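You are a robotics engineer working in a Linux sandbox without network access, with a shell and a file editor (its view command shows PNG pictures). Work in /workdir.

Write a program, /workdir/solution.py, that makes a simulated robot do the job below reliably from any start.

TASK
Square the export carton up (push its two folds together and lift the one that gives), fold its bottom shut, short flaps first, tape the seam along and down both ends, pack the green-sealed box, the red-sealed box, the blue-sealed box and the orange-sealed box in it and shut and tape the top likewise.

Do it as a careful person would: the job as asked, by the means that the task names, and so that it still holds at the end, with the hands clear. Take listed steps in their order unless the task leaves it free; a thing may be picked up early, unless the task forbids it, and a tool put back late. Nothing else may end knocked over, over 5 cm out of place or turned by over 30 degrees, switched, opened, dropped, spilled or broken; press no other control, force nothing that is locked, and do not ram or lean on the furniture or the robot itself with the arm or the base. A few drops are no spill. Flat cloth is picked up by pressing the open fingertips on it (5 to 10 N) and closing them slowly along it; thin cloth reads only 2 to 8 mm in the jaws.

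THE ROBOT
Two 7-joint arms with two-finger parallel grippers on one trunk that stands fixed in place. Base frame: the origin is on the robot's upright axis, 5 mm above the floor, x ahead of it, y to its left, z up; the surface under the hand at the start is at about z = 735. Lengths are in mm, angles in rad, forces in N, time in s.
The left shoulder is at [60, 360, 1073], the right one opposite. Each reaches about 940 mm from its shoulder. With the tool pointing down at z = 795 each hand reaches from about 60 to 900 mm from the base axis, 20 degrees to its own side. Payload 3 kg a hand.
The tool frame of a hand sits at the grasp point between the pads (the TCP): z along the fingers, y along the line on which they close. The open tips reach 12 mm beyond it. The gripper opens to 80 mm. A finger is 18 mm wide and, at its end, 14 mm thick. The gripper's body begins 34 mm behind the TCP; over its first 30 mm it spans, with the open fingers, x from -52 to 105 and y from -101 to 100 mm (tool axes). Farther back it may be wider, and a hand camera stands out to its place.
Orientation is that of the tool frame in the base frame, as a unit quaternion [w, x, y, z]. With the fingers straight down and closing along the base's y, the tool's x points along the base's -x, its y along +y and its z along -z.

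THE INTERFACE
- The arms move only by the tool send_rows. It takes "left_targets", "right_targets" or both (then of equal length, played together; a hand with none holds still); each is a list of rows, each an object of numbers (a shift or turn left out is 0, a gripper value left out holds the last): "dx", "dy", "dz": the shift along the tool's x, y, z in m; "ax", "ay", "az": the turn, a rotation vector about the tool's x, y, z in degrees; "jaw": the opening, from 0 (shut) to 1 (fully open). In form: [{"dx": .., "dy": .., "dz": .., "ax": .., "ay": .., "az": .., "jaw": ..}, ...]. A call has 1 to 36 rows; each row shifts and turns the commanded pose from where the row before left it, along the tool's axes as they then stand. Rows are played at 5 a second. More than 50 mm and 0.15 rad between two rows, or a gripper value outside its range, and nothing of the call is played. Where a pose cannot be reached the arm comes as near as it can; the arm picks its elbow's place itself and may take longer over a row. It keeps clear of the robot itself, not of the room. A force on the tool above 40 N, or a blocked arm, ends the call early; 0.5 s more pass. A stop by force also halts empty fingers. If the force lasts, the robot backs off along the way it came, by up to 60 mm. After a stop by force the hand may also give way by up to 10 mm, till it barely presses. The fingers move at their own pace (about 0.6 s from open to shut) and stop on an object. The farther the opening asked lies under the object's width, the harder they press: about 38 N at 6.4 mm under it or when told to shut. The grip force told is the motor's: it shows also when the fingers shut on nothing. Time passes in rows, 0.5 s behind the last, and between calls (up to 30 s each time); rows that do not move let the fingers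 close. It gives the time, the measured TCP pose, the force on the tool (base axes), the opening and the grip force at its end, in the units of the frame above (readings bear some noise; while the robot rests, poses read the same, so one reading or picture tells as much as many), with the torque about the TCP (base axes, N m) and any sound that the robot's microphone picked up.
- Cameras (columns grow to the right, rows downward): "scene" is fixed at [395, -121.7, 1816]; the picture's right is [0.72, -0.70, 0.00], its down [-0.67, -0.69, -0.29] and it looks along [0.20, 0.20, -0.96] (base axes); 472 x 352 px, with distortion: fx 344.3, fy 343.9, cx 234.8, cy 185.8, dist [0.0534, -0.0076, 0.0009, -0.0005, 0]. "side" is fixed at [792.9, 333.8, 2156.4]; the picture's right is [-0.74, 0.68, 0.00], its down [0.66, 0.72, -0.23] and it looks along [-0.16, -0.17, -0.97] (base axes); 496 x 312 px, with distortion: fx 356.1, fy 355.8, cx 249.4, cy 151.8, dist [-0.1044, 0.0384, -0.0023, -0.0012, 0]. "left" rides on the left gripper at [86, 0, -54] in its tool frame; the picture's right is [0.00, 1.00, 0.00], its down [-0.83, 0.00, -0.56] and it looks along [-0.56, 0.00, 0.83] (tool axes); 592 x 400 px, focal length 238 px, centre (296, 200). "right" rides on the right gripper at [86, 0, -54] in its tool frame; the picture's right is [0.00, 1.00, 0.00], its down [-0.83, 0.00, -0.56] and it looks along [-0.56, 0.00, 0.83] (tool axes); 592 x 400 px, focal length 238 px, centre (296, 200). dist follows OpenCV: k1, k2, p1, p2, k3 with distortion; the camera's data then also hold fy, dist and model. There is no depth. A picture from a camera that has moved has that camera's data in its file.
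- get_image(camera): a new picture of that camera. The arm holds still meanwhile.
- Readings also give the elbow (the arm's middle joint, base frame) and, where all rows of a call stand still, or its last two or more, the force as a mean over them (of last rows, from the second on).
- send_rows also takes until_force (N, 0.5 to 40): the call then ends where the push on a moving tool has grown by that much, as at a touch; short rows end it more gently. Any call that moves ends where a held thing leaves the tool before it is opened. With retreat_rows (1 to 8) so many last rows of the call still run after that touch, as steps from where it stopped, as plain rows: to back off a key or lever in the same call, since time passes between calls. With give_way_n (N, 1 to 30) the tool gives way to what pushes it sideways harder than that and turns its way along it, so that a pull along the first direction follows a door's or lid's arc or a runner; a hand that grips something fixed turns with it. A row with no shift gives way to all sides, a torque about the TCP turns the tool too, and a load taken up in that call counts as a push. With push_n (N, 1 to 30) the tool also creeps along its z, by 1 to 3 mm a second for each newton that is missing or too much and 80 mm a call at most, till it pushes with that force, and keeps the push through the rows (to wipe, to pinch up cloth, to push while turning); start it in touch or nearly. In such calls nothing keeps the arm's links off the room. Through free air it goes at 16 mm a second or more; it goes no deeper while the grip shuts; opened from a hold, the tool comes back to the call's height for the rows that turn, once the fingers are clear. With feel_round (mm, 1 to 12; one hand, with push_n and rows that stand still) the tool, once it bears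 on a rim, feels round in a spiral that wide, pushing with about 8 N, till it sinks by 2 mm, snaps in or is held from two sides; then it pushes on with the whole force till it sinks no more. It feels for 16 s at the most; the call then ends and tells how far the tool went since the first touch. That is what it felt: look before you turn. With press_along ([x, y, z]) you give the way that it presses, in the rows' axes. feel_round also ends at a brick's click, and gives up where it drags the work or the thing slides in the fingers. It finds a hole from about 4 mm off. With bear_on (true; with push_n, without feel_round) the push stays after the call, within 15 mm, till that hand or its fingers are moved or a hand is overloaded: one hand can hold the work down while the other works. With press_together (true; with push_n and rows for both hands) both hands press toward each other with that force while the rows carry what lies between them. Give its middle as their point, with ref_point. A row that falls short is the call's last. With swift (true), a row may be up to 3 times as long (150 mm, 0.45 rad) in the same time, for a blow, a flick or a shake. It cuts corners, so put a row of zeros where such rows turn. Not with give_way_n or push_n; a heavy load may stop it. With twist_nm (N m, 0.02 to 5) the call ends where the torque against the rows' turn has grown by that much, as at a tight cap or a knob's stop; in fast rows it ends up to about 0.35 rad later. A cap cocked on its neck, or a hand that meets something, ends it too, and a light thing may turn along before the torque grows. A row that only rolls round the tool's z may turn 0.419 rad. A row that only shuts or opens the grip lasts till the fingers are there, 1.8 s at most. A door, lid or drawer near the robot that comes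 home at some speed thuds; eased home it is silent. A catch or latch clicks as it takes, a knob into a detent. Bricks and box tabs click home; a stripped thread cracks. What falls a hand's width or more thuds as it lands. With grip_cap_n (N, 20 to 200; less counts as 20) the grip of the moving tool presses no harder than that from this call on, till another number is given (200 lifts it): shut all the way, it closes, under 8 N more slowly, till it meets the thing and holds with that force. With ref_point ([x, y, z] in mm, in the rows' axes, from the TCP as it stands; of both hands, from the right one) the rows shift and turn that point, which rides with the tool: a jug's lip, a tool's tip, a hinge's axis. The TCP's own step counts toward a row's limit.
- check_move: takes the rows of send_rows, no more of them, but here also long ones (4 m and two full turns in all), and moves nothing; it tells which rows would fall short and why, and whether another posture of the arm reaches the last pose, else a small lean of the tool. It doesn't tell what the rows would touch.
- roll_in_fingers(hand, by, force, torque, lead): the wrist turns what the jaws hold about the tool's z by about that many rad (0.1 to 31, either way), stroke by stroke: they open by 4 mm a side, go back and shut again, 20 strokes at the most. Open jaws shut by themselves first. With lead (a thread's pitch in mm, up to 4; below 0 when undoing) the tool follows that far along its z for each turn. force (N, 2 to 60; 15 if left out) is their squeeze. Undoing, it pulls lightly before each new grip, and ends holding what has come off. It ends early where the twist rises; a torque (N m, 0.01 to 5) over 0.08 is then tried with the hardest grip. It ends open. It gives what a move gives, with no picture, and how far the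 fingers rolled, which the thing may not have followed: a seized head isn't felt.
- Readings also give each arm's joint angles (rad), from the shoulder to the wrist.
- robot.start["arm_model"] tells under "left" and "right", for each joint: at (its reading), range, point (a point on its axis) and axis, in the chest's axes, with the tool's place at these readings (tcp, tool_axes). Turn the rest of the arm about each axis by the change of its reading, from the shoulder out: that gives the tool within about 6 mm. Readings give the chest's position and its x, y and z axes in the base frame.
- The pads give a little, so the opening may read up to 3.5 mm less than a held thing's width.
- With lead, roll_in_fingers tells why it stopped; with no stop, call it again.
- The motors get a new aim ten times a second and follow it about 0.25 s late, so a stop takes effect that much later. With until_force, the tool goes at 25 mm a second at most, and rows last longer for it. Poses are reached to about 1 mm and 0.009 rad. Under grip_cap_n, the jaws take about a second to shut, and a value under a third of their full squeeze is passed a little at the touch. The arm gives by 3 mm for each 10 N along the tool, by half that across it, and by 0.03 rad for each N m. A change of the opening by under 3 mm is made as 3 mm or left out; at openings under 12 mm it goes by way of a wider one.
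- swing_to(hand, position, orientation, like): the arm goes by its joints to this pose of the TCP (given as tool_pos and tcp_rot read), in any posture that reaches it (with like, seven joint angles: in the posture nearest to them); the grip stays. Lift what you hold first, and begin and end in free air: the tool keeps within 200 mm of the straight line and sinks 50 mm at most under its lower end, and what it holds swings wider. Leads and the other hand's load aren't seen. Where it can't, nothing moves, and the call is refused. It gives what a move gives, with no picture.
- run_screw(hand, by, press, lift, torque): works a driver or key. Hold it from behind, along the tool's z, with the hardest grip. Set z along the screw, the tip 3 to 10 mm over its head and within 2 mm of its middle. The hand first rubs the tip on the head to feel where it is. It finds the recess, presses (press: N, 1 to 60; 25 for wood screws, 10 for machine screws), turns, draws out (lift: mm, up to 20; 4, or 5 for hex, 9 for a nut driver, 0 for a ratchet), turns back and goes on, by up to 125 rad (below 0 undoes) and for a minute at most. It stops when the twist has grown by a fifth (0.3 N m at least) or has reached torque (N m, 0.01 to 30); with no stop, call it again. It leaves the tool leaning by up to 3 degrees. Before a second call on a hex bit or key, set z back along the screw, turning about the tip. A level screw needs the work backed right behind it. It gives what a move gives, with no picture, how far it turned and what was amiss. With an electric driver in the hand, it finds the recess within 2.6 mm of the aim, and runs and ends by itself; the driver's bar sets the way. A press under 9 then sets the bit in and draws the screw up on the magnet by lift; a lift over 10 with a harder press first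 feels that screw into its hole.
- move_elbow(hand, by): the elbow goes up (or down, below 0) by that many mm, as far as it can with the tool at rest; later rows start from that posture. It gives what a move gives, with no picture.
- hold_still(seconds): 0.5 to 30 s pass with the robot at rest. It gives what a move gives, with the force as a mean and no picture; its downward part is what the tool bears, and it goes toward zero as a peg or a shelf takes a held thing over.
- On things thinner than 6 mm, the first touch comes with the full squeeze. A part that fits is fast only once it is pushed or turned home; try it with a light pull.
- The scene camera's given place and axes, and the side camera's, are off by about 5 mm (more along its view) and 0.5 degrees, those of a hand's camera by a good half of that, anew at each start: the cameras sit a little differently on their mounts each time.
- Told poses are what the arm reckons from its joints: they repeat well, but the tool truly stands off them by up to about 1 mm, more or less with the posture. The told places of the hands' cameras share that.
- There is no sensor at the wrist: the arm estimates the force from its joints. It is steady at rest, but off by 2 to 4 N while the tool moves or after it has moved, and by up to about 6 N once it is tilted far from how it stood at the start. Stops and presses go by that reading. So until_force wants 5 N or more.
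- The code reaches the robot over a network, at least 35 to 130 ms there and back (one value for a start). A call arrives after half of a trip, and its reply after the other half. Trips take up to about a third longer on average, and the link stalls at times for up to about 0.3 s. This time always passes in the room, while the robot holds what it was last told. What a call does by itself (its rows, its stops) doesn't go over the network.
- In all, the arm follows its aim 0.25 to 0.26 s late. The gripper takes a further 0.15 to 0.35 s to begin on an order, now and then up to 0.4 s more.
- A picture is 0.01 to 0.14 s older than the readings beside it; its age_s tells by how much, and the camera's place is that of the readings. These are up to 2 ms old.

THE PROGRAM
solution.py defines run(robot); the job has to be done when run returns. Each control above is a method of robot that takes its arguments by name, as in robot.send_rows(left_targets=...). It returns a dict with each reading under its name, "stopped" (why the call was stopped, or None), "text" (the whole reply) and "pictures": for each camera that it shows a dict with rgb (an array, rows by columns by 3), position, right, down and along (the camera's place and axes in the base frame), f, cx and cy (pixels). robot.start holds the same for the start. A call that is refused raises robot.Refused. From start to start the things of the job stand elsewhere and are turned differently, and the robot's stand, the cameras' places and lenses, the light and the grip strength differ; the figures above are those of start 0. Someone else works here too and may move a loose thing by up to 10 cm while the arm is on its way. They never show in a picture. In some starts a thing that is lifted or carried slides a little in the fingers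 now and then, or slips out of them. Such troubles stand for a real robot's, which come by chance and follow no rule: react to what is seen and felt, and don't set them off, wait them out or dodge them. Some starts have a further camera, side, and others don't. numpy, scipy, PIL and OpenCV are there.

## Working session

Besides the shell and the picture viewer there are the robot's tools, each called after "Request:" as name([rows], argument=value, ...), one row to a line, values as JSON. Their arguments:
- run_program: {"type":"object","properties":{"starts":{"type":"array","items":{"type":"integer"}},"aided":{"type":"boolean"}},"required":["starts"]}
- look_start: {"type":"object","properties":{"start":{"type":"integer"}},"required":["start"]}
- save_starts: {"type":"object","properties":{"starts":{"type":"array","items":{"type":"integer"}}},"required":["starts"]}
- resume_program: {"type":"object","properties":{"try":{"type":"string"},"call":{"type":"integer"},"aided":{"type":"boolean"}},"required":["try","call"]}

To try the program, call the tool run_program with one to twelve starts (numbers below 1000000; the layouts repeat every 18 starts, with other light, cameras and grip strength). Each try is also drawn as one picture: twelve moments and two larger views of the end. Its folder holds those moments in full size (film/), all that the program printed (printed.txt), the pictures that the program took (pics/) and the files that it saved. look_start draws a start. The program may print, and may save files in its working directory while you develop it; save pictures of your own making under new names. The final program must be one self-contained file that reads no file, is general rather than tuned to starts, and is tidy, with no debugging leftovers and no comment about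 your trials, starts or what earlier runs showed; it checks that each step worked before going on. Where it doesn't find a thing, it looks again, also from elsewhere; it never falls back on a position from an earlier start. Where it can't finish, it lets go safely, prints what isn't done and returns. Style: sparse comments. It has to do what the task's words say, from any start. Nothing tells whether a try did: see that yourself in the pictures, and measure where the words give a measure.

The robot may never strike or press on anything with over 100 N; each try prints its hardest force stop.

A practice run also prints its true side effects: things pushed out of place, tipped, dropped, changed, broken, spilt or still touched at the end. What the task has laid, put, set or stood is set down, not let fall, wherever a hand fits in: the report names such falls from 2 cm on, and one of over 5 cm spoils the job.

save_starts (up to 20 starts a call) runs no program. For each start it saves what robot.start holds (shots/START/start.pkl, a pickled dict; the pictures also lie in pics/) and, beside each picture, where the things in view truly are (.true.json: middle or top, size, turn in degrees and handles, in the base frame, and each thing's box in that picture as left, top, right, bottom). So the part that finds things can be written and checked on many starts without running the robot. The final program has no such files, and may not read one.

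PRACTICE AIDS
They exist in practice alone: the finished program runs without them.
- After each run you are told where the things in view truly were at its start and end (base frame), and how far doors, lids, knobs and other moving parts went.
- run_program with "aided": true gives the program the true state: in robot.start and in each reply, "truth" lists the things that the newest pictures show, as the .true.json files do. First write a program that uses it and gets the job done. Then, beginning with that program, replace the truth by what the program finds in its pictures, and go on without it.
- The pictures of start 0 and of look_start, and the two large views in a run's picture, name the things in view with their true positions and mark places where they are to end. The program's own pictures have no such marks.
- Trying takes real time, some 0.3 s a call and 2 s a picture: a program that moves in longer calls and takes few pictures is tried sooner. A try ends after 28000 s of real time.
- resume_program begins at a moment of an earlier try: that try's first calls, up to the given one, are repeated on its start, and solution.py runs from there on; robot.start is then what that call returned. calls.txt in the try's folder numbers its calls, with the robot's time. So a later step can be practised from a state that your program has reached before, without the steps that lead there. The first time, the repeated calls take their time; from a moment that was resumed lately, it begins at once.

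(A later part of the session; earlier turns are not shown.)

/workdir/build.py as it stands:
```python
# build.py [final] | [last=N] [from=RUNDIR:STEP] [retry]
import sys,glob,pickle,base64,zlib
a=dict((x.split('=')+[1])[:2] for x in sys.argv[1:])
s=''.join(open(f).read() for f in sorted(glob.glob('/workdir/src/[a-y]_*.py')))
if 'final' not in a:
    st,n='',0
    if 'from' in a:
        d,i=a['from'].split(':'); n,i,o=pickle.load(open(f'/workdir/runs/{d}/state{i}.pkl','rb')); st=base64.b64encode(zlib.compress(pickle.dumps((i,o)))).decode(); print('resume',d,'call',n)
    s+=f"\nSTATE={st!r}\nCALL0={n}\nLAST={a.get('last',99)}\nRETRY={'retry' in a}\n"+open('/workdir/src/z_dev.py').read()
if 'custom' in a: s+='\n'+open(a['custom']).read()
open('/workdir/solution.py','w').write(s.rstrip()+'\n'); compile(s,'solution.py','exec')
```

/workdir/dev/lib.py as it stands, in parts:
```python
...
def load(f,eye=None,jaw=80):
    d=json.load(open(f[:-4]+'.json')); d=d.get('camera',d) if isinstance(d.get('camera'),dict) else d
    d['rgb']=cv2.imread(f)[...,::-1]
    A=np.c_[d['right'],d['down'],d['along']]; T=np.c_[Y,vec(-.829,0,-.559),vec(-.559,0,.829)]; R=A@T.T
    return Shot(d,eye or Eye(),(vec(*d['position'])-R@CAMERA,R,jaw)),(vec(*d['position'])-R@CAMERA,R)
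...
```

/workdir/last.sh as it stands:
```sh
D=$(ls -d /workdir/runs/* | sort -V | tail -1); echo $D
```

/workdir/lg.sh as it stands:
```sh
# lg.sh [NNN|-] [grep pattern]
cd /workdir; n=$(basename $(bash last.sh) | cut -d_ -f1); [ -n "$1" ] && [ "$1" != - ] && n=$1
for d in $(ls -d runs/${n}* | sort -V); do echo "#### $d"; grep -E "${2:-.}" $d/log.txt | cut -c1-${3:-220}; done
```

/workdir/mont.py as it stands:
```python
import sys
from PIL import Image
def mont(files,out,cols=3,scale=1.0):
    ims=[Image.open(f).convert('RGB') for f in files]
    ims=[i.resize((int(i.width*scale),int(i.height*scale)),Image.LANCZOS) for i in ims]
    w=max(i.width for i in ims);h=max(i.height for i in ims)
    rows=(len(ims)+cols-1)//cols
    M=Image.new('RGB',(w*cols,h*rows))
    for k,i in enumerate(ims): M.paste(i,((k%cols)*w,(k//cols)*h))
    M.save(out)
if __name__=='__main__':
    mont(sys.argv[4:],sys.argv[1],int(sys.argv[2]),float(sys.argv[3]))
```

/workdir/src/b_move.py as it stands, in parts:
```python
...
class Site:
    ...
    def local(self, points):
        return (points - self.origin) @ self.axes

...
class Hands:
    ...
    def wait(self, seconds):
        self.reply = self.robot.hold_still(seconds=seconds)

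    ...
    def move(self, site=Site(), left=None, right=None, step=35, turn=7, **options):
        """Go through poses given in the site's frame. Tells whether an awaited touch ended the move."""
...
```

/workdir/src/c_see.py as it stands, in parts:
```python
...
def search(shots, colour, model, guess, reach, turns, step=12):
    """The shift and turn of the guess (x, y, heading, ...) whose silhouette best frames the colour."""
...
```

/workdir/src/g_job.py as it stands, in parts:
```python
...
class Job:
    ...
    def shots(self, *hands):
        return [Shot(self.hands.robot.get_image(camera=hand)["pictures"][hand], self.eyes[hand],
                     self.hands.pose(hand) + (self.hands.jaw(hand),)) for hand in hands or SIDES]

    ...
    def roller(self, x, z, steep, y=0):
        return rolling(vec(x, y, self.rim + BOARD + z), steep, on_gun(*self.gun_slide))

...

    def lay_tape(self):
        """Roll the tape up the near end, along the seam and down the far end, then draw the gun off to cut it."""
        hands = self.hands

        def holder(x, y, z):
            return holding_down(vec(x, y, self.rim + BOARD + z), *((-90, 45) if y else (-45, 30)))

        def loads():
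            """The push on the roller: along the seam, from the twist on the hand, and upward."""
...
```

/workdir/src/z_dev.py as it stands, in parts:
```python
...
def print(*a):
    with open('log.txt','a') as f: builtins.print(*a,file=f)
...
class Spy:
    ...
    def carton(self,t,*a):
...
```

View /workdir/v/a.png

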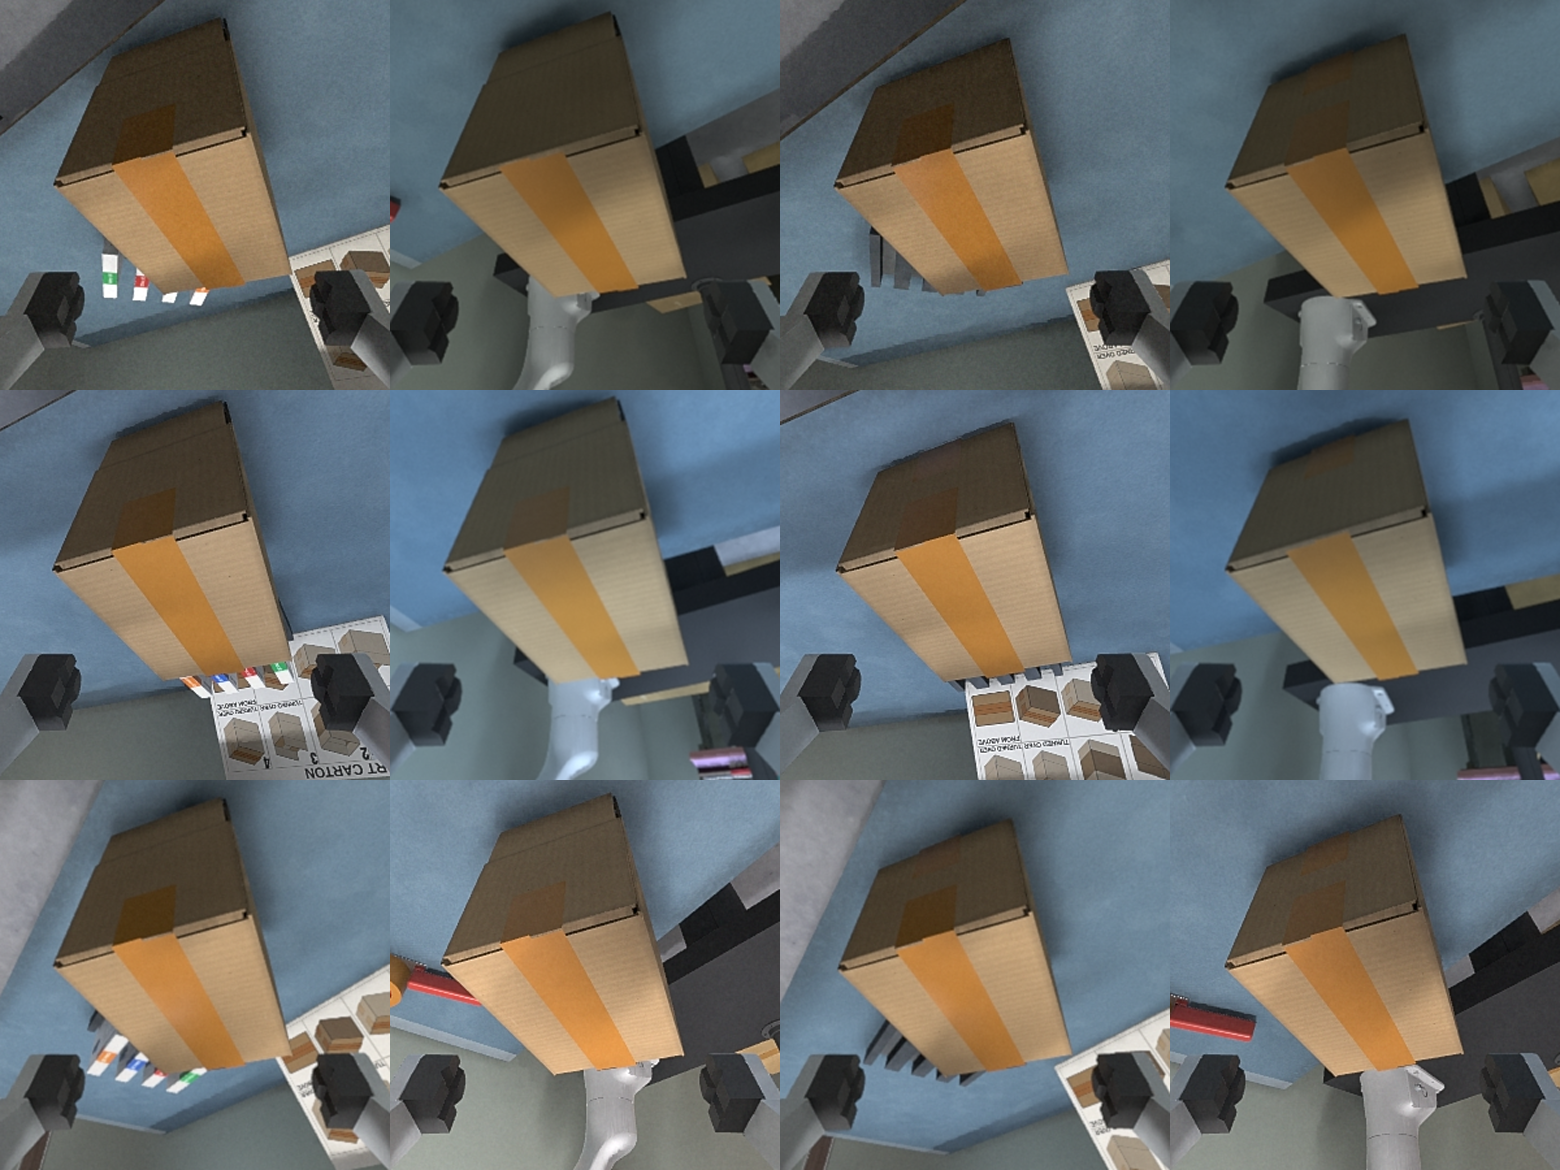

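```bash
cd /workdir && awk '/== 9/,/== 10/' runs/073_start3/log.txt | grep lay_tape | sed 's/WALL\[[^]]*\]//; s/lay_tape//' | cut -c1-170 | tail -32; echo; awk '/== 18/,/DONE/' runs/073_start6/log.txt | grep lay_tape | sed 's/WALL\[[^]]*\]//; s/lay_tape//' | cut -c1-170 | tail -22;  echo; awk '/== 18/,/DONE/' runs/073_start3/log.txt | grep lay_tape | sed 's/WALL\[[^]]*\]//; s/lay_tape//' | cut -c1-170 | tail -20
```

```text
  181  l F[-1 0 -3] w22.3 T0.80 c[-1 -4 1] yaw0  in[-1 1 -1] gun[-121 -1 -68] st96 
  182  l F[-2 1 -4] w22.5 T0.85 c[-1 -4 1] yaw0  in[-2 1 -1] gun[-122 0 -41] st95 
  183  l F[-1 1 -4] w22.7 T0.86 c[0 -4 1] yaw0  in[-1 2 -1] gun[-121 0 -11] st95  heard: rip, rip
  184  l F[2 0 -4] w22.1 T-0.12 c[-1 -4 1] yaw0  in[-1 0 -1] gun[-101 0 13] st97  heard: rip
  185  l F[2 0 -3] w22.1 T-0.13 c[-1 -4 1] yaw0  in[0 1 -1] gun[-101 0 12] st95 
  186  l F[2 0 -1] w22.1 T-0.14 c[-1 -4 1] yaw0  in[-1 0 -1] gun[-98 0 11] st95 
  187  l F[1 -1 6] w22.1 T-0.22 c[-1 -4 1] yaw0  in[0 0 -1] gun[-95 0 10] st94 
  188  l F[0 0 6] w22.1 T-0.40 c[-1 -4 1] yaw0  in[-1 0 -1] gun[-81 -1 11] st92  heard: rip
  189  l F[1 0 6] w22.1 T-0.21 c[-1 -4 1] yaw0  in[-1 0 -1] gun[-65 0 11] st88  heard: rip
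  190  r F[3 -1 0] w79.8 c[-1 -4 1] yaw0  in[-1 0 -1] gun[-65 0 11] st88 
  191  r F[2 0 13] w79.8 c[-1 -4 1] yaw0  in[-1 0 -1] gun[-65 0 11] st88 
  192  l F[1 0 7] w22.1 T-0.07 c[-1 -4 1] yaw0  in[0 0 -1] gun[-55 0 10] st86 
  193  l F[2 0 7] w22.1 T0.03 c[-1 -3 1] yaw0  in[0 0 -1] gun[-33 -1 11] st80  heard: rip, rip
  194  l F[1 0 7] w22.1 T0.42 c[-1 -4 1] yaw0  in[0 0 -1] gun[-15 0 11] st72  heard: rip
  195  l F[2 2 3] w22.1 T0.15 c[-1 -4 1] yaw0  in[0 1 -1] gun[7 0 11] st66  heard: rip
  196  l F[1 2 7] w22.1 T0.53 c[-1 -3 1] yaw0  in[0 0 -1] gun[31 0 10] st60  heard: rip
  197  l F[2 1 5] w21.8 T0.55 c[-1 -3 1] yaw0  in[0 0 0] gun[51 0 10] st53  heard: rip, rip
  198  l F[3 0 5] w21.8 T0.59 c[-1 -3 1] yaw0  in[-1 0 -1] gun[75 -1 11] st47  heard: rip
  199  l F[1 1 3] w22.1 T0.70 c[-1 -3 1] yaw0  in[0 0 -1] gun[96 -1 11] st41  heard: rip
  200  l F[1 2 5] w22.1 T0.89 c[-1 -3 1] yaw0  in[-1 1 -1] gun[101 -1 12] st40 
  201  l F[3 0 5] w22.1 T0.70 c[-1 -3 1] yaw0  in[0 1 -1] gun[104 0 11] st40 
  202  l F[3 0 0] w22.1 T-0.05 c[-1 -3 1] yaw0  in[0 0 -1] gun[114 -1 3] st43 
  203  l F[4 -1 3] w22.1 T-0.04 c[-1 -3 1] yaw0  in[0 0 -1] gun[114 -1 4] st42 
  204  l F[5 1 -2] w22.1 T-0.43 c[-1 -3 1] yaw0  in[0 0 -1] gun[118 0 -1] st43 
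  205  l F[4 1 -2] w22.1 T-0.57 c[-1 -3 1] yaw0  in[0 0 -1] gun[119 0 -3] st43 
  206  l F[4 1 -3] w22.1 T-0.54 c[-1 -3 1] yaw0  in[0 0 -1] gun[120 -1 -9] st41 
  207  l F[6 0 -2] w22.1 T-0.57 c[-1 -3 1] yaw0  in[0 0 -1] gun[120 -1 -13] st41 
  208  l F[6 0 -3] w22.1 T-0.87 c[-1 -3 1] yaw0  in[-1 -1 -1] gun[121 -2 -30] st42 
  209  l F[4 0 -3] w22.1 T-0.34 c[-1 -3 1] yaw0  in[-1 0 -1] gun[121 -2 -48] st42 
  210  l F[6 0 -2] w22.1 T-0.84 c[-1 -3 1] yaw0  in[0 0 -1] gun[119 -1 -72] st42 
  211  l F[2 0 -5] w22.1 T-0.28 c[-1 -3 1] yaw0  in[-1 0 -1] gun[157 -2 -66] st49 
  212  l F[3 0 -3] w22.1 T-0.08 r F[0 0 -2] w79.8 c[-1 -3 1] yaw0  in[0 0 -1] gun[0 125 63] st90  heard: snap

  427  r F[-3 -1 12] w80.0 c[0 1 1] yaw1  in[0 0 -1] gun[-64 0 11] st88 
  428  l F[0 0 4] w22.1 T-0.08 c[0 1 1] yaw1  in[1 0 0] gun[-53 1 11] st86 
  429  l F[0 0 7] w22.1 T0.08 c[0 1 1] yaw1  in[0 0 0] gun[-34 0 11] st79  heard: rip, rip
  430  l F[1 0 5] w22.1 T0.13 c[0 1 1] yaw1  in[0 0 0] gun[-11 0 11] st73  heard: rip
  431  l F[-1 2 6] w22.1 T0.32 c[0 1 1] yaw1  in[0 0 0] gun[11 0 11] st67  heard: rip
  432  l F[0 1 3] w22.1 T0.34 c[0 1 1] yaw1  in[0 0 -1] gun[32 0 11] st60  heard: rip
  433  l F[1 2 2] w21.8 T0.27 c[0 1 1] yaw1  in[0 0 0] gun[55 1 11] st54  heard: rip, rip
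  434  l F[1 2 4] w21.8 T0.50 c[0 1 1] yaw1  in[1 0 0] gun[78 1 10] st48  heard: rip
  435  l F[2 1 4] w21.8 T0.57 c[0 1 1] yaw1  in[0 0 0] gun[99 0 11] st41  heard: rip
  436  l F[3 2 -2] w22.1 T-0.49 c[0 1 1] yaw1  in[1 0 0] gun[112 2 5] st43 
  437  l F[6 0 4] w22.1 T-0.05 c[0 1 1] yaw1  in[0 -1 0] gun[114 2 4] st43 
  438  l F[3 2 1] w21.8 T-0.07 c[0 1 1] yaw1  in[0 0 0] gun[114 1 4] st42 
  439  l F[1 2 -4] w22.1 T-0.23 c[0 1 1] yaw1  in[0 0 -1] gun[117 0 3] st42 
  440  l F[1 1 -3] w22.1 T-0.23 c[0 1 1] yaw1  in[0 0 -1] gun[118 1 0] st42 
  441  l F[2 1 -2] w22.1 T-0.57 c[0 1 1] yaw1  in[0 0 0] gun[120 1 -3] st42 
  442  l F[2 1 -2] w22.1 T-0.10 c[0 1 1] yaw1  in[0 0 -1] gun[121 0 -7] st41 
  443  l F[6 0 -3] w22.1 T-0.60 c[0 1 1] yaw1  in[0 -1 0] gun[121 1 -15] st43 
  444  l F[4 2 -3] w22.1 T-0.74 c[0 1 1] yaw1  in[1 0 0] gun[120 1 -29] st43 
  445  l F[4 0 -3] w22.1 T-0.53 c[0 1 1] yaw1  in[1 -1 0] gun[121 0 -49] st43 
  446  l F[5 0 -2] w22.1 T-0.68 c[0 1 1] yaw1  in[1 -1 -1] gun[121 0 -74] st43 
  447  l F[1 1 -3] w22.1 T-0.11 c[0 1 1] yaw1  in[0 0 0] gun[163 0 -66] st50 
  448  l F[2 1 -3] w22.1 T0.20 r F[-2 -1 0] w80.0 c[0 1 1] yaw1  in[0 0 0] gun[-1 125 63] st89  heard: snap

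  416  l F[2 1 4] w22.1 T0.24 c[-1 -2 1] yaw-1  in[0 0 0] gun[-35 0 10] st79  heard: rip, rip
  417  l F[0 1 8] w22.1 T0.17 c[-1 -2 1] yaw-1  in[0 0 -1] gun[-14 -1 11] st73  heard: rip
  418  l F[0 1 5] w22.1 T0.30 c[-1 -2 1] yaw-1  in[-1 0 0] gun[10 -1 11] st67  heard: rip
  419  l F[2 0 5] w22.1 T0.22 c[-1 -2 1] yaw-1  in[0 0 -1] gun[32 -1 11] st60  heard: rip
  420  l F[1 1 4] w21.8 T0.29 c[-1 -2 1] yaw-1  in[0 0 0] gun[55 -1 11] st54  heard: rip, rip
  421  l F[2 1 2] w21.8 T0.29 c[-1 -2 1] yaw-1  in[0 0 0] gun[75 1 10] st47  heard: rip
  422  l F[2 0 4] w21.8 T0.49 c[-1 -2 1] yaw-1  in[0 0 0] gun[98 0 11] st41  heard: rip
  423  l F[6 0 3] w21.8 T-0.22 c[-1 -2 1] yaw-1  in[0 0 -1] gun[110 0 7] st42 
  424  l F[2 1 -2] w22.1 T-0.54 c[-1 -2 1] yaw-1  in[0 1 0] gun[111 0 6] st42 
  425  l F[5 -1 1] w22.1 T-0.32 c[-1 -2 1] yaw-1  in[0 0 0] gun[113 1 5] st42 
  426  l F[6 -1 8] w22.1 T0.13 c[-1 -2 1] yaw-1  in[0 1 -1] gun[112 0 5] st41 
  427  l F[5 -1 0] w22.1 T-0.61 c[-1 -2 1] yaw-1  in[0 0 0] gun[117 1 -1] st42 
  428  l F[6 -1 -1] w22.1 T-0.75 c[-1 -2 1] yaw-1  in[0 0 -1] gun[119 0 -6] st43  heard: rip
  429  l F[3 -1 -2] w22.1 T-0.50 c[-1 -2 1] yaw-1  in[0 0 0] gun[119 0 -8] st41 
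  430  l F[6 -1 -3] w22.1 T-0.76 c[-1 -2 1] yaw-1  in[0 0 0] gun[118 0 -12] st42 
  431  l F[7 0 -2] w22.1 T-0.67 c[-1 -2 1] yaw-1  in[0 0 0] gun[119 0 -29] st42 
  432  l F[7 0 -2] w22.3 T-0.81 c[-1 -2 1] yaw-1  in[0 -1 0] gun[120 0 -50] st43  heard: rip
  433  l F[5 0 -2] w22.3 T-0.76 c[-1 -2 1] yaw-1  in[1 -1 0] gun[119 1 -75] st43 
  434  l F[2 1 -3] w22.3 T-0.30 c[-1 -2 1] yaw-1  in[1 -1 0] gun[163 0 -69] st51 
  435  l F[3 1 -3] w22.1 T-0.01 r F[-1 -1 1] w80.0 c[-1 -2 1] yaw-1  in[0 0 0] gun[1 123 62] st91  heard: snap
```

```bash
cd /workdir && cat > dev/corner.py <<'E'
import glob,re,sys
lo=int(sys.argv[1]) if len(sys.argv)>1 else 0
for f in sorted(glob.glob('/workdir/runs/*/log.txt')):
    if int(f.split('/')[-2][:3])<lo: continue
    cur=[]
    def flush():
        global cur
        if len(cur)>3:
            ok=any(r and z<-10 for x,z,r,*_ in cur)
            print(f.split('/')[-2][:12],'OK ' if ok else 'BAD',' '.join(f"{x},{z}({T:.0f}|{fz}){'*' if r else ''}" for x,z,r,fz,T in cur if x<140))
        cur=[]
    for l in open(f):
        m=re.search(r'l F\[(\S+) (\S+) (\S+)\].* T(\S+) .*gun\[(\S+) (\S+) (\S+)\]',l)
        if m and int(m[5])>85: cur.append((int(m[5]),int(m[7]),'rip' in l,int(m[3]),float(m[4])/-.165))
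        else: flush()
E
python3 dev/corner.py 50 | cut -c1-260
```

```text
058_start0 BAD 100,11(-6|6)* 101,10(-4|2) 101,10(-4|5) 101,9(-6|6) 100,10(-8|10)
059_start0 OK  98,11(-3|2)* 100,11(-4|3) 103,11(-4|3) 107,10(-2|3) 113,5(2|0) 121,-6(4|-3)* 121,-12(3|-4) 120,-17(4|-4) 120,-33(5|-3)* 120,-53(6|-5)* 121,-73(4|-4) 120,-71(4|-2) 124,-71(3|-1) 126,-69(4|2) 127,-68(4|2) 99,75(-0|-4)
061_start0 OK  97,12(-4|3)* 101,10(-5|4) 103,10(-5|4) 105,10(-4|5) 113,6(3|0) 120,-7(4|-2)* 121,-13(4|-4) 121,-17(4|-4) 120,-33(5|-3)* 120,-54(5|-4)* 121,-79(4|-4) 99,74(-0|-4)
064_start0 OK  96,11(-4|2)* 100,11(-5|3) 101,11(-4|2) 104,10(-3|1) 107,10(-2|2) 113,5(2|-4) 121,-5(4|-3)* 121,-12(4|-3) 121,-15(3|-4) 120,-31(4|-2)* 122,-53(4|-2)* 120,-77(5|-4)
064_start0 BAD 103,12(1|-3)* 107,10(2|-3) 113,5(-0|4) 112,4(-3|14) 113,4(-1|25) 114,4(1|0)
065_start1 OK  100,11(-4|-1)* 112,7(2|-3) 113,5(1|2) 115,4(-1|1) 119,1(1|-4) 119,-1(2|-6) 121,-6(2|-7) 122,-11(1|-6) 120,-16(4|-6)* 120,-31(4|-6)* 121,-53(5|-6)* 120,-76(4|-6)
065_start1 OK  96,11(-4|1)* 106,9(-2|2) 112,5(0|-4) 114,5(-0|-1) 115,3(-0|-2) 118,2(0|-6) 119,-2(1|-5) 120,-5(1|-6) 122,-10(1|-6) 121,-15(4|-6) 120,-30(4|-5) 120,-49(3|-5)* 119,-74(3|-5)
065_start2 OK  93,11(-4|-4)* 100,11(-6|-7) 102,12(-6|-5) 108,10(-3|-5) 113,6(0|-12) 114,5(-1|-8) 115,4(-0|-8) 121,-1(3|-8)* 122,-5(3|-10) 121,-9(2|-10) 120,-14(6|-10) 120,-29(4|-10)* 121,-50(6|-10)* 121,-74(5|-10)
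065_start2 OK  94,11(-6|-5)* 99,12(-6|-2) 103,12(-7|-3) 113,4(1|-5) 113,6(-2|-2) 114,5(-2|-2) 120,0(2|-9) 122,-4(3|-10) 121,-7(2|-11) 121,-10(2|-11) 121,-15(3|-12)* 121,-31(5|-10)* 122,-52(6|-10)* 122,-76(3|-12)
069_start2 OK  96,11(-5|-4)* 104,11(-6|-3) 107,10(-4|-3) 114,5(1|-7) 114,5(-1|-2) 116,3(-0|-6) 120,2(1|-12) 119,1(1|-9) 120,-3(2|-11) 122,-9(0|-11) 122,-14(3|-11) 120,-29(6|-10)* 120,-48(5|-9)* 121,-74(5|-11)
069_start2 OK  98,10(-4|-4)* 102,12(-5|-5) 110,9(-2|-4) 115,4(1|-10) 116,4(0|-7) 116,3(-2|-3) 120,-2(3|-8)* 119,-5(3|-10) 122,-8(1|-11) 120,-13(5|-10) 121,-30(6|-11)* 120,-49(6|-11)* 119,-74(5|-10)
069_start3 BAD 96,12(-2|4)* 104,11(-3|5) 106,11(-3|4) 116,4(4|0) 115,3(3|1) 116,3(2|6) 119,-2(3|-3) 121,-5(4|-1) 121,-10(4|-1) 121,-14(4|-3) 121,-29(3|-2) 120,-51(4|-2) 120,-76(5|-2)
069_start3 BAD 96,12(-3|3)* 103,11(-4|5) 105,11(-5|4) 117,2(2|-2) 115,3(2|2) 117,1(3|-2) 119,-2(4|-1)* 120,-7(4|-4) 120,-9(2|-2) 120,-15(4|-2) 121,-31(5|-2) 121,-51(4|-2) 121,-77(5|-2)
069_start3 OK  97,11(-3|2)* 102,11(-3|6) 104,11(-3|6) 114,6(3|-3) 116,3(3|-1) 116,2(2|5) 119,-1(3|-1) 119,-6(2|-4) 120,-13(5|-2) 119,-28(4|-2) 119,-49(5|-2)* 120,-77(5|-1)
069_start4 BAD 96,11(-4|3) 108,9(-1|4) 109,8(-3|3) 116,5(-0|0) 116,4(-1|5) 121,-3(2|-3)* 120,-3(2|-3) 120,-6(1|-3) 121,-12(4|-3) 121,-29(4|-2) 120,-50(3|-3) 118,-75(3|-4)
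073_start3 BAD 96,11(-4|3)* 101,12(-5|5) 104,11(-4|5) 114,3(0|0) 114,4(0|3) 118,-1(3|-2) 119,-3(3|-2) 120,-9(3|-3) 120,-13(3|-2) 121,-30(5|-3) 121,-48(2|-3) 119,-72(5|-2)
073_start3 OK  98,11(-3|4)* 110,7(1|3) 111,6(3|-2) 113,5(2|1) 112,5(-1|8) 117,-1(4|0) 119,-6(5|-1)* 119,-8(3|-2) 118,-12(5|-3) 119,-29(4|-2) 120,-50(5|-2)* 119,-75(5|-2)
073_start6 OK  97,12(-3|2)* 107,10(-4|5) 114,4(2|0) 112,5(0|4) 113,5(-1|0) 119,-3(4|-2)* 121,-7(4|-3) 120,-11(2|-3) 121,-17(5|-3) 120,-32(4|-3)* 121,-53(4|-2)* 120,-78(4|-3)
073_start6 BAD 99,11(-3|4)* 112,5(3|-2) 114,4(0|4) 114,4(0|1) 117,3(1|-4) 118,0(1|-3) 120,-3(3|-2) 121,-7(1|-2) 121,-15(4|-3) 120,-29(4|-3) 121,-49(3|-3) 121,-74(4|-2)
073_start7 OK  98,12(-2|0)* 107,10(-2|2) 113,6(2|-5) 115,3(1|-2) 117,3(2|-4) 120,-2(3|-5) 121,-5(4|-5) 121,-9(3|-5) 120,-13(4|-6)* 120,-29(5|-5) 121,-50(5|-5)* 121,-74(3|-5)
073_start7 OK  97,10(-4|1)* 104,11(-4|2) 113,5(3|-3) 114,4(1|0) 115,3(1|1) 116,2(2|-5) 120,-2(2|-6) 122,-8(3|-5) 121,-13(6|-5)* 121,-27(5|-5)* 120,-47(6|-4)* 120,-73(6|-5)
```

```bash
cd /workdir && cat dev/c1.py | head -40; sed -n 1,12p runs/073_start3/calls.txt | cut -c1-200; grep -n "" runs/073_start3/calls.txt | sed -n '188,196p' | cut -c1-200; python3 - <<'E'
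import pickle
t=pickle.load(open('/workdir/runs/073_start3/see48.pkl','rb'))[-1]
for k,v in t.items(): print(k,str(v)[:300])
E
```

```text
def custom(job):
    job.make_room()
    old=job.move
    def mv(**k):
        r=old(**k)
        if job.hands.robot.n>=70: job.shots('right')
        return r
    job.move=mv
    job.open_carton()
1 1.0 s send_rows
2 2.3 s swing_to
3 3.9 s swing_to
4 4.7 s send_rows
5 4.8 s get_image
6 4.9 s get_image
7 8.3 s send_rows
8 8.4 s get_image
9 8.5 s get_image
10 11.0 s send_rows
11 11.1 s get_image
12 11.2 s get_image
188:188 403.0 s send_rows
189:189 405.6 s send_rows
190:190 408.4 s send_rows
191:191 410.4 s send_rows
192:192 412.2 s send_rows
193:193 415.8 s send_rows
194:194 419.4 s send_rows
195:195 423.0 s send_rows
196:196 426.6 s send_rows
export carton {'name': 'export carton', 'centre': [497.0, -49.0, 900.0], 'size': [210.0, 151.0, 4.0], 'yaw': -8.0, 'tilt': 90, 'foot_top_z': [824.0, 975.0]}
green-sealed box {'name': 'green-sealed box', 'centre': [678.0, -236.0, 815.0], 'size': [165.0, 25.0, 126.0], 'yaw': -39.0, 'tilt': 0, 'foot_top_z': [752.0, 879.0]}
inside {'name': 'export carton inside', 'top': [507.0, 27.0, 969.0], 'size': [198.0, 138.0], 'yaw': -8.0}
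red-sealed box {'name': 'red-sealed box', 'centre': [716.0, -192.0, 815.0], 'size': [165.0, 25.0, 126.0], 'yaw': -39.0, 'tilt': 0, 'foot_top_z': [752.0, 879.0]}
blue-sealed box {'name': 'blue-sealed box', 'centre': [751.0, -146.0, 815.0], 'size': [165.0, 25.0, 126.0], 'yaw': -39.0, 'tilt': 0, 'foot_top_z': [752.0, 879.0]}
orange-sealed box {'name': 'orange-sealed box', 'centre': [789.0, -102.0, 815.0], 'size': [165.0, 25.0, 126.0], 'yaw': -39.0, 'tilt': 0, 'foot_top_z': [752.0, 879.0]}
right bottom flap {'name': 'export carton right bottom flap', 'centre': [577.0, 19.0, 972.0], 'handles': [[543.0, 0.0, 972.0]], 'moves': 'turns', 'axis': [-0.16, -0.99, 0.0], 'pivot': [614.0, 13.0, 972.0], 'now': 90.0, 'shut_open': [90.0, 0.0]}
left bottom flap {'name': 'export carton left bottom flap', 'centre': [440.0, 36.0, 972.0], 'handles': [[474.0, 55.0, 972.0]], 'moves': 'turns', 'axis': [0.16, 0.99, 0.0], 'pivot': [403.0, 42.0, 972.0], 'now': 90.0, 'shut_open': [90.0, 0.0]}
back bottom flap {'name': 'export carton back bottom flap', 'centre': [515.0, 65.0, 975.0], 'handles': [[545.0, 31.0, 975.0]], 'moves': 'turns', 'axis': [0.99, -0.14, 0.0], 'pivot': [520.0, 103.0, 975.0], 'now': 90.3, 'shut_open': [90.0, 0.0]}
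front bottom flap {'name': 'export carton front bottom flap', 'centre': [502.0, -11.0, 975.0], 'handles': [[472.0, 23.0, 975.0]], 'moves': 'turns', 'axis': [-0.99, 0.14, 0.0], 'pivot': [497.0, -49.0, 975.0], 'now': 90.3, 'shut_open': [90.0, 0.0]}
right wall {'name': 'export carton right wall', 'centre': [614.0, 13.0, 900.0], 'moves': 'turns', 'axis': [0.0, 0.0, 1.0], 'pivot': [601.0, -61.0, 900.0], 'now': 88.8, 'shut_open': [90.0, 0.0]}
left wall {'name': 'export carton left wall', 'centre': [403.0, 42.0, 900.0], 'moves': 'turns', 'axis': [0.0, 0.0, 1.0], 'pivot': [416.0, 116.0, 900.0], 'now': 88.8, 'shut_open': [90.0, 0.0]}
back wall {'name': 'export carton back wall', 'centre': [520.0, 103.0, 900.0], 'moves': 'turns', 'axis': [0.0, 0.0, 1.0], 'pivot': [624.0, 87.0, 900.0], 'now': 91.2, 'shut_open': [90.0, 0.0]}
right top flap {'name': 'export carton right top flap', 'centre': [614.0, 13.0, 790.0], 'handles': [[614.0, 13.0, 760.0]], 'moves': 'turns', 'axis': [0.16, 0.99, 0.0], 'pivot': [614.0, 13.0, 828.0], 'now': 0.1, 'shut_open': [90.0, 0.0]}
left top flap {'name': 'export carton left top flap', 'centre': [404.0, 42.0, 790.0], 'handles': [[404.0, 42.0, 760.0]], 'moves': 'turns', 'axis': [-0.16, -0.99, 0.0], 'pivot': [403.0, 42.0, 828.0], 'now': 1.3, 'shut_open': [90.0, 0.0]}
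front top flap {'name': 'export carton front top flap', 'centre': [497.0, -47.0, 786.0], 'handles': [[497.0, -46.0, 756.0]], 'moves': 'turns', 'axis': [0.99, -0.14, 0.0], 'pivot': [497.0, -49.0, 824.0], 'now': 2.3, 'shut_open': [90.0, 0.0]}
```

```bash
cd /workdir && grep "see_carton p42" runs/073_start3/log.txt; cat > dev/c2.py <<'E'
def custom(job):
    h=job.hands; h.loaded.add('left'); job.carton[:3]=CART
    S=job.site; p=S.local(h.aim['left'][0]); off=p-job.roller(-65,11,88)[0]; print('off',off)
    def lay_tape(*track,step=3):
        job.move(left=[(job.roller(*t)[0]+off,job.roller(*t)[1]) for t in track],step=step,turn=2)
    st=lambda x:np.interp(x,(-65,100),(88,42))
    P=lambda x,dz=0:(x,11+dz-(x+65)/60,st(x))
    lay_tape(P(-45))
    print('lift, wait'); lay_tape(P(-45,9)); h.wait(3); job.shots('right'); lay_tape(P(-45)); lay_tape(P(-20)); job.shots('right')
    print('gap10'); lay_tape(P(-20,9),P(-10,9),P(-10)); lay_tape(P(15)); job.shots('right')
    print('gap20'); lay_tape(P(15,9),P(35,9),P(35)); lay_tape(P(60)); job.shots('right')
    print('on'); lay_tape(P(90)); job.shots('right')
    lay_tape(P(90,30));job.shots('right')
E
sed -i '1i CART=(508.8,27.7,-7.3)' dev/c2.py; python3 - <<'E'
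import pickle
print(pickle.load(open('/workdir/runs/073_start3/see37.pkl','rb'))[3][:3])
E
```

```text
* see_carton p42 m0.97 [510.2  33.6  -7.6  88.9   0. ] [44 80 50 80 1 0 0 1] err [0.6 4.7 0.4] th89 z151.4 bb49 fb49 lb88 rb88
[509.79164551  30.56393095  -8.02252897]
```

```bash
cd /workdir && grep "see_carton p3[3-9]" runs/073_start3/log.txt; sed -i '1s/.*/CART=(509.8,30.6,-8.0)/' dev/c2.py; python3 build.py from=073_start3:9 custom=dev/c2.py
```

```text
* see_carton p33 m0.80 [509.3  32.4  -8.8  87.5   0. ] [-50 85 -50 85 2 3 2 3] err [0.9 1.5 0.2] th88 z151.4 bb-51 fb-51 lb85 rb87
* see_carton p35 m0.68 [509.5  30.5  -8.   89.1   0. ] [48 80 48 80 3 3 4 3] err [0.3 1.5 0. ] th89 z151.4 bb49 fb49 lb88 rb88
* see_carton p37 m0.68 [509.8  30.6  -8.   89.    0. ] [47 80 48 80 3 3 4 3] err [ 0.5  1.6 -0. ] th89 z151.4 bb49 fb49 lb88 rb88
resume 073_start3 call 155
```

Request:
resume_program(try="073_start3", call=191, aided=true)

```text
start 3: the program ran to its end; ended at 446 s after 17 calls; force stops 0; side effects: ship front bottom is still touched; ship gun is still touched; picture: runs/074_start3/film.png
truly, at the start (base frame, mm): green-sealed box middle [678.0, -236.0, 815.0], turned -39.0 degrees; export carton inside top [626.0, 270.0, 827.0], turned -102.0 degrees; red-sealed box middle [716.0, -192.0, 815.0], turned -39.0 degrees; blue-sealed box middle [751.0, -146.0, 815.0], turned -39.0 degrees; orange-sealed box middle [789.0, -102.0, 815.0], turned -39.0 degrees; export carton front bottom flap middle [583.0, 279.0, 750.0], turned to 0.0 degrees (shut 90.0, open 0.0); export carton left bottom flap middle [593.0, 308.0, 757.0], turned to 0.0 degrees (shut 90.0, open 0.0); export carton back bottom flap middle [551.0, 133.0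, 759.0], turned to 0.0 degrees (shut 90.0, open 0.0); export carton right bottom flap middle [548.0, 103.0, 753.0], turned to -0.0 degrees (shut 90.0, open 0.0); export carton left wall middle [700.0, 285.0, 757.0], turned to 2.0 degrees (shut 90.0, open 0.0); export carton back wall middle [662.0, 109.0, 759.0], turned to 178.0 degrees (shut 90.0, open 0.0); export carton right wall middle [656.0, 79.0, 753.0], turned to 2.0 degrees (shut 90.0, open 0.0); ribbed foam stand middle [732.0, -169.0, 765.0], turned -39.0 degrees; red tape gun middle [629.0, 495.0, 777.0], turned 15.0 degrees
truly, at the end (base frame, mm): export carton middle [497.0, -48.0, 900.0], turned -8.0 degrees; green-sealed box middle [678.0, -236.0, 815.0], turned -39.0 degrees; export carton inside top [507.0, 28.0, 969.0], turned -8.0 degrees; red-sealed box middle [716.0, -192.0, 815.0], turned -39.0 degrees; blue-sealed box middle [751.0, -146.0, 815.0], turned -39.0 degrees; orange-sealed box middle [789.0, -102.0, 815.0], turned -39.0 degrees; export carton front bottom flap middle [502.0, -11.0, 975.0], turned to 90.3 degrees (shut 90.0, open 0.0); red tape gun middle [662.0, 8.0, 1146.0], turned 172.0 degrees; export carton left bottom flap middle [441.0, 36.0, 972.0], turned to 90.0 degrees (shut 90.0, open 0.0); export carton right bottom flap middle [577.0, 19.0, 972.0], turned to 90.0 degrees (shut 90.0, open 0.0); export carton back bottom flap middle [515.0, 65.0, 975.0], turned to 90.3 degrees (shut 90.0, open 0.0); export carton right wall middle [615.0, 13.0, 900.0], turned to 88.8 degrees (shut 90.0, open 0.0); export carton left wall middle [403.0, 42.0, 900.0], turned to 88.8 degrees (shut 90.0, open 0.0); export carton back wall middle [521.0, 103.0, 900.0], turned to 91.2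 degrees (shut 90.0, open 0.0); export carton front top flap middle [497.0, -47.0, 786.0], turned to 2.5 degrees (shut 90.0, open 0.0); export carton left top flap middle [404.0, 42.0, 790.0], turned to 1.3 degrees (shut 90.0, open 0.0)
truly, parts that move: export carton front bottom flap turns from 90 (shut) to 0 (open) degrees: 0 at the start, -91.7 to 90.3 on the way, 90.3 at the end; export carton left bottom flap turns from 90 (shut) to 0 (open) degrees: 0 at the start, 0 to 140.7 on the way, 90 at the end; export carton back bottom flap turns from 90 (shut) to 0 (open) degrees: 0 at the start, -91.4 to 90.3 on the way, 90.3 at the end; export carton right bottom flap turns from 90 (shut) to 0 (open) degrees: -0 at the start, -0.2 to 143.3 on the way, 90 at the end; export carton left wall turns from 90 (shut) to 0 (open) degrees: 2 at the start, 2 to 135 on the way, 88.8 at the end; export carton back wall turns from 90 (shut) to 0 (open) degrees: 178 at the start, 45 to 178 on the way, 91.2 at the end; export carton right wall turns from 90 (shut) to 0 (open) degrees: 2 at the start, 2 to 135 on the way, 88.8 at the end; export carton back top flap turns from 90 (shut) to 0 (open) degrees: 0 at the start, 0 to 1.8 on the way, 1 at the end
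```

```bash
cd /workdir && bash lg.sh - . 200 | sed 's/WALL\[[^]]*\]//'; d=$(bash last.sh); python3 mont.py v/a.png 3 0.9 $(ls $d/pics/*right.png | tail -6)
```

```text
#### runs/074_start3
off [-0.4  0.6 -3.3]
  156 lay_tape l F[2 1 9] w22.1 T-0.00 c[-1 -4 1] yaw0  in[0 0 0] gun[-47 0 11] st82  heard: rip
lift, wait
  157 lay_tape l F[3 -1 -4] w22.1 T-0.02 c[-1 -4 1] yaw0  in[-1 0 -1] gun[-48 -1 17] st82 
  158  hold_ l F[3 -1 -4] w22.1 r F[3 0 13] w79.8 
  160 lay_tape l F[2 0 7] w22.1 T0.21 c[-1 -3 1] yaw0  in[0 0 -1] gun[-49 -1 11] st81 
  161 lay_tape l F[1 -1 10] w22.1 T0.20 c[-1 -3 1] yaw0  in[-1 0 -1] gun[-26 -1 11] st74  heard: rip
gap10
  163 lay_tape l F[4 1 9] w22.1 T0.10 c[-1 -3 1] yaw0  in[0 0 -1] gun[-13 -1 11] st72  heard: rip
  164 lay_tape l F[1 1 8] w22.1 T0.61 c[-1 -3 1] yaw0  in[-1 0 -1] gun[8 -1 11] st64  heard: rip
gap20
  166 lay_tape l F[5 0 10] w21.8 T0.13 c[-1 -3 1] yaw0  in[-1 0 -1] gun[31 -1 11] st59  heard: rip
  167 lay_tape l F[2 1 5] w22.1 T0.64 c[-1 -3 1] yaw0  in[-1 1 0] gun[50 0 11] st50  heard: rip
on
  169 lay_tape l F[2 1 6] w22.3 T0.56 c[-1 -3 1] yaw0  in[-1 1 0] gun[80 -1 12] st42  heard: rip, rip
  171 lay_tape l F[4 0 -5] w22.1 T-0.30 c[-1 -3 1] yaw0  in[0 0 -1] gun[88 -1 33] st44 
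```

View /workdir/v/a.png

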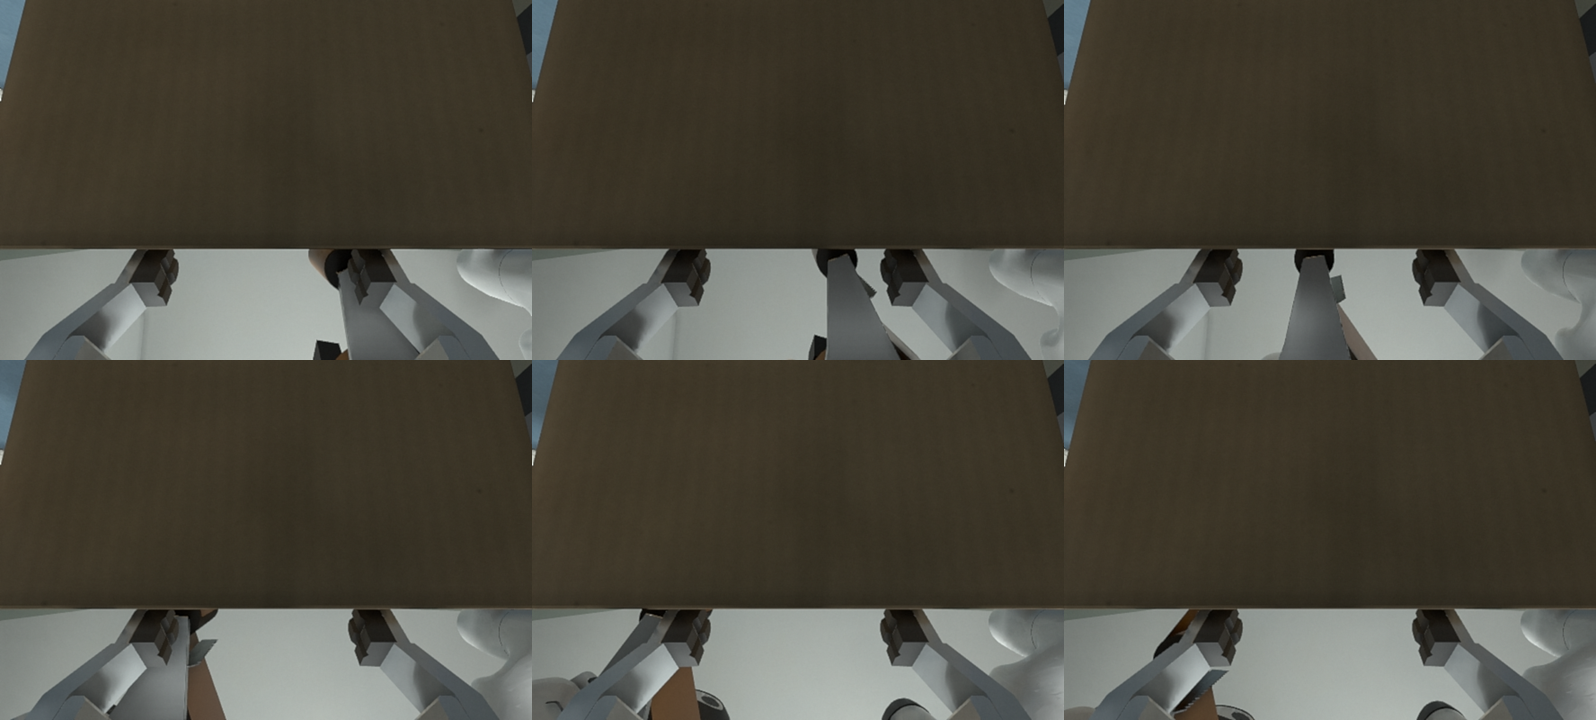

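```bash
cd /workdir && cat > dev/c2.py <<'E'
CART=(509.8,30.6,-8.0)
def custom(job):
    h=job.hands; h.loaded.add('left'); job.carton[:3]=CART
    S=job.site; p=S.local(h.aim['left'][0]); off=p-job.roller(120,-13,41)[0]; print('off',off)
    R0=S.axes.T@h.aim['left'][1]
    def lay_tape(*track,step=3):
        job.move(left=[(job.roller(*t)[0]+off,R0) for t in track],step=step,turn=2)
    for dx,z in((0,-35),(0,-55),(-2,-55),(-2,-75),(-4,-75),(-4,-95),(-6,-95),(-6,-115),(-9,-115),(-12,-115),(-15,-115),(20,-115)):
        lay_tape((120+dx,z,41))
E
python3 build.py from=073_start3:9 custom=dev/c2.py
```

```text
resume 073_start3 call 155
```

Request:
resume_program(try="073_start3", call=207, aided=true)

```text
start 3: the program ran to its end; ended at 463 s after 12 calls; force stops 0; side effects: ship front bottom is still touched; ship gun is still touched; picture: runs/075_start3/film.png
truly, at the start (base frame, mm): green-sealed box middle [678.0, -236.0, 815.0], turned -39.0 degrees; export carton inside top [626.0, 270.0, 827.0], turned -102.0 degrees; red-sealed box middle [716.0, -192.0, 815.0], turned -39.0 degrees; blue-sealed box middle [751.0, -146.0, 815.0], turned -39.0 degrees; orange-sealed box middle [789.0, -102.0, 815.0], turned -39.0 degrees; export carton front bottom flap middle [583.0, 279.0, 750.0], turned to 0.0 degrees (shut 90.0, open 0.0); export carton left bottom flap middle [593.0, 308.0, 757.0], turned to 0.0 degrees (shut 90.0, open 0.0); export carton back bottom flap middle [551.0, 133.0, 759.0], turned to 0.0 degrees (shut 90.0, open 0.0); export carton right bottom flap middle [548.0, 103.0, 753.0], turned to -0.0 degrees (shut 90.0, open 0.0); export carton left wall middle [700.0, 285.0, 757.0], turned to 2.0 degrees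 (shut 90.0, open 0.0); export carton back wall middle [662.0, 109.0, 759.0], turned to 178.0 degrees (shut 90.0, open 0.0); export carton right wall middle [656.0, 79.0, 753.0], turned to 2.0 degrees (shut 90.0, open 0.0); ribbed foam stand middle [732.0, -169.0, 765.0], turned -39.0 degrees; red tape gun middle [629.0, 495.0, 777.0], turned 15.0 degrees
truly, at the end (base frame, mm): export carton middle [491.0, -35.0, 900.0], turned 1.0 degrees; green-sealed box middle [678.0, -236.0, 815.0], turned -39.0 degrees; export carton inside top [489.0, 42.0, 969.0], turned 1.0 degrees; red-sealed box middle [716.0, -192.0, 815.0], turned -39.0 degrees; blue-sealed box middle [751.0, -146.0, 815.0], turned -39.0 degrees; orange-sealed box middle [789.0, -102.0, 815.0], turned -39.0 degrees; export carton front bottom flap middle [490.0, 3.0, 975.0], turned to 90.3 degrees (shut 90.0, open 0.0); red tape gun middle [719.0, 1.0, 995.0], turned 172.0 degrees; export carton right bottom flap middle [559.0, 44.0, 972.0], turned to 90.0 degrees (shut 90.0, open 0.0); export carton left bottom flap middle [422.0, 40.0, 971.0], turned to 90.0 degrees (shut 90.0, open 0.0); export carton back bottom flap middle [491.0, 80.0, 975.0], turned to 90.3 degrees (shut 90.0, open 0.0); export carton right wall middle [597.0, 44.0, 900.0], turned to 88.8 degrees (shut 90.0, open 0.0); export carton left wall middle [384.0, 40.0, 900.0], turned to 88.8 degrees (shut 90.0, open 0.0); export carton back wall middle [490.0, 119.0, 900.0], turned to 91.2 degrees (shut 90.0, open 0.0); export carton right top flap middle [597.0, 44.0, 790.0], turned to 0.1 degrees (shut 90.0, open 0.0); export carton back top flap middle [491.0, 118.0, 786.0], turned to 1.0 degrees (shut 90.0, open 0.0)
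truly, parts that move: export carton front bottom flap turns from 90 (shut) to 0 (open) degrees: 0 at the start, 0 to 90.3 on the way, 90.3 at the end; export carton left bottom flap turns from 90 (shut) to 0 (open) degrees: 0 at the start, 0 to 90 on the way, 90 at the end; export carton back bottom flap turns from 90 (shut) to 0 (open) degrees: 0 at the start, 0 to 90.3 on the way, 90.3 at the end; export carton right bottom flap turns from 90 (shut) to 0 (open) degrees: -0 at the start, -0 to 90 on the way, 90 at the end; export carton left wall turns from 90 (shut) to 0 (open) degrees: 2 at the start, 2 to 88.8 on the way, 88.8 at the end; export carton back wall turns from 90 (shut) to 0 (open) degrees: 178 at the start, 91.2 to 178 on the way, 91.2 at the end; export carton right wall turns from 90 (shut) to 0 (open) degrees: 2 at the start, 2 to 88.8 on the way, 88.8 at the end; export carton right top flap turns from 90 (shut) to 0 (open) degrees: 0.1 at the start, 0.1 to 0.1 on the way, 0.1 at the end
```

```bash
cd /workdir && bash lg.sh - . 200 | sed 's/WALL\[[^]]*\]//'
```

```text
#### runs/075_start3
off [-1.8 -1.2 -2.3]
  156 lay_tape l F[6 -1 -3] w22.1 T-0.66 c[-1 -3 1] yaw0  in[0 0 -1] gun[120 -1 -37] st42 
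  157 lay_tape l F[6 0 -2] w22.1 T-0.66 c[-1 -3 1] yaw0  in[-1 0 -1] gun[120 -1 -55] st42 
  158 lay_tape l F[7 -1 -3] w22.1 T-0.81 c[-1 -4 1] yaw0  in[0 0 -1] gun[120 0 -57] st42 
  159 lay_tape l F[6 -1 -2] w22.3 T-0.76 c[-1 -4 1] yaw0  in[0 0 -1] gun[119 0 -77] st42 
  160 lay_tape l F[6 -2 -3] w22.3 T-0.89 c[-1 -4 1] yaw0  in[0 -1 0] gun[121 1 -79] st43 
  161 lay_tape l F[10 -2 1] w22.3 T-0.38 c[-3 -1 1] yaw1  in[0 -1 -1] gun[118 1 -95] st42 
  162 lay_tape l F[10 -1 -2] w22.3 T-0.40 c[-6 0 1] yaw3  in[0 -1 -1] gun[118 0 -97] st43 
  163 lay_tape l F[8 0 -2] w22.1 T-0.56 c[-10 3 1] yaw4  in[0 0 -1] gun[115 0 -115] st42  heard: snap
  164 lay_tape l F[9 0 -3] w22.1 T-0.67 c[-15 7 1] yaw7  in[-1 0 -1] gun[113 1 -115] st42 
  165 lay_tape l F[13 0 -2] w22.1 T-0.77 c[-17 8 1] yaw8  in[0 0 -2] gun[111 2 -115] st42 
  166 lay_tape l F[11 0 -3] w22.1 T-0.48 c[-22 8 2] yaw9  in[-1 0 -1] gun[107 1 -115] st42 
  167 lay_tape l F[3 1 -2] w22.1 T-0.19 c[-21 9 1] yaw9  in[0 -1 -1] gun[140 0 -115] st42 
```

```bash
cd /workdir && sed -i 's/for dx,z in(.*/for dx,z in((0,-35),(0,-55),(-3,-55),(-3,-45),(-3,-35),(-3,-25),(-3,-15),(-3,-8),(-3,-15),(-3,-25),(-3,-35),(-3,-45),(-3,-55),(-3,-75),(20,-75)):/' dev/c2.py
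python3 build.py from=073_start3:9 custom=dev/c2.py
```

```text
resume 073_start3 call 155
```

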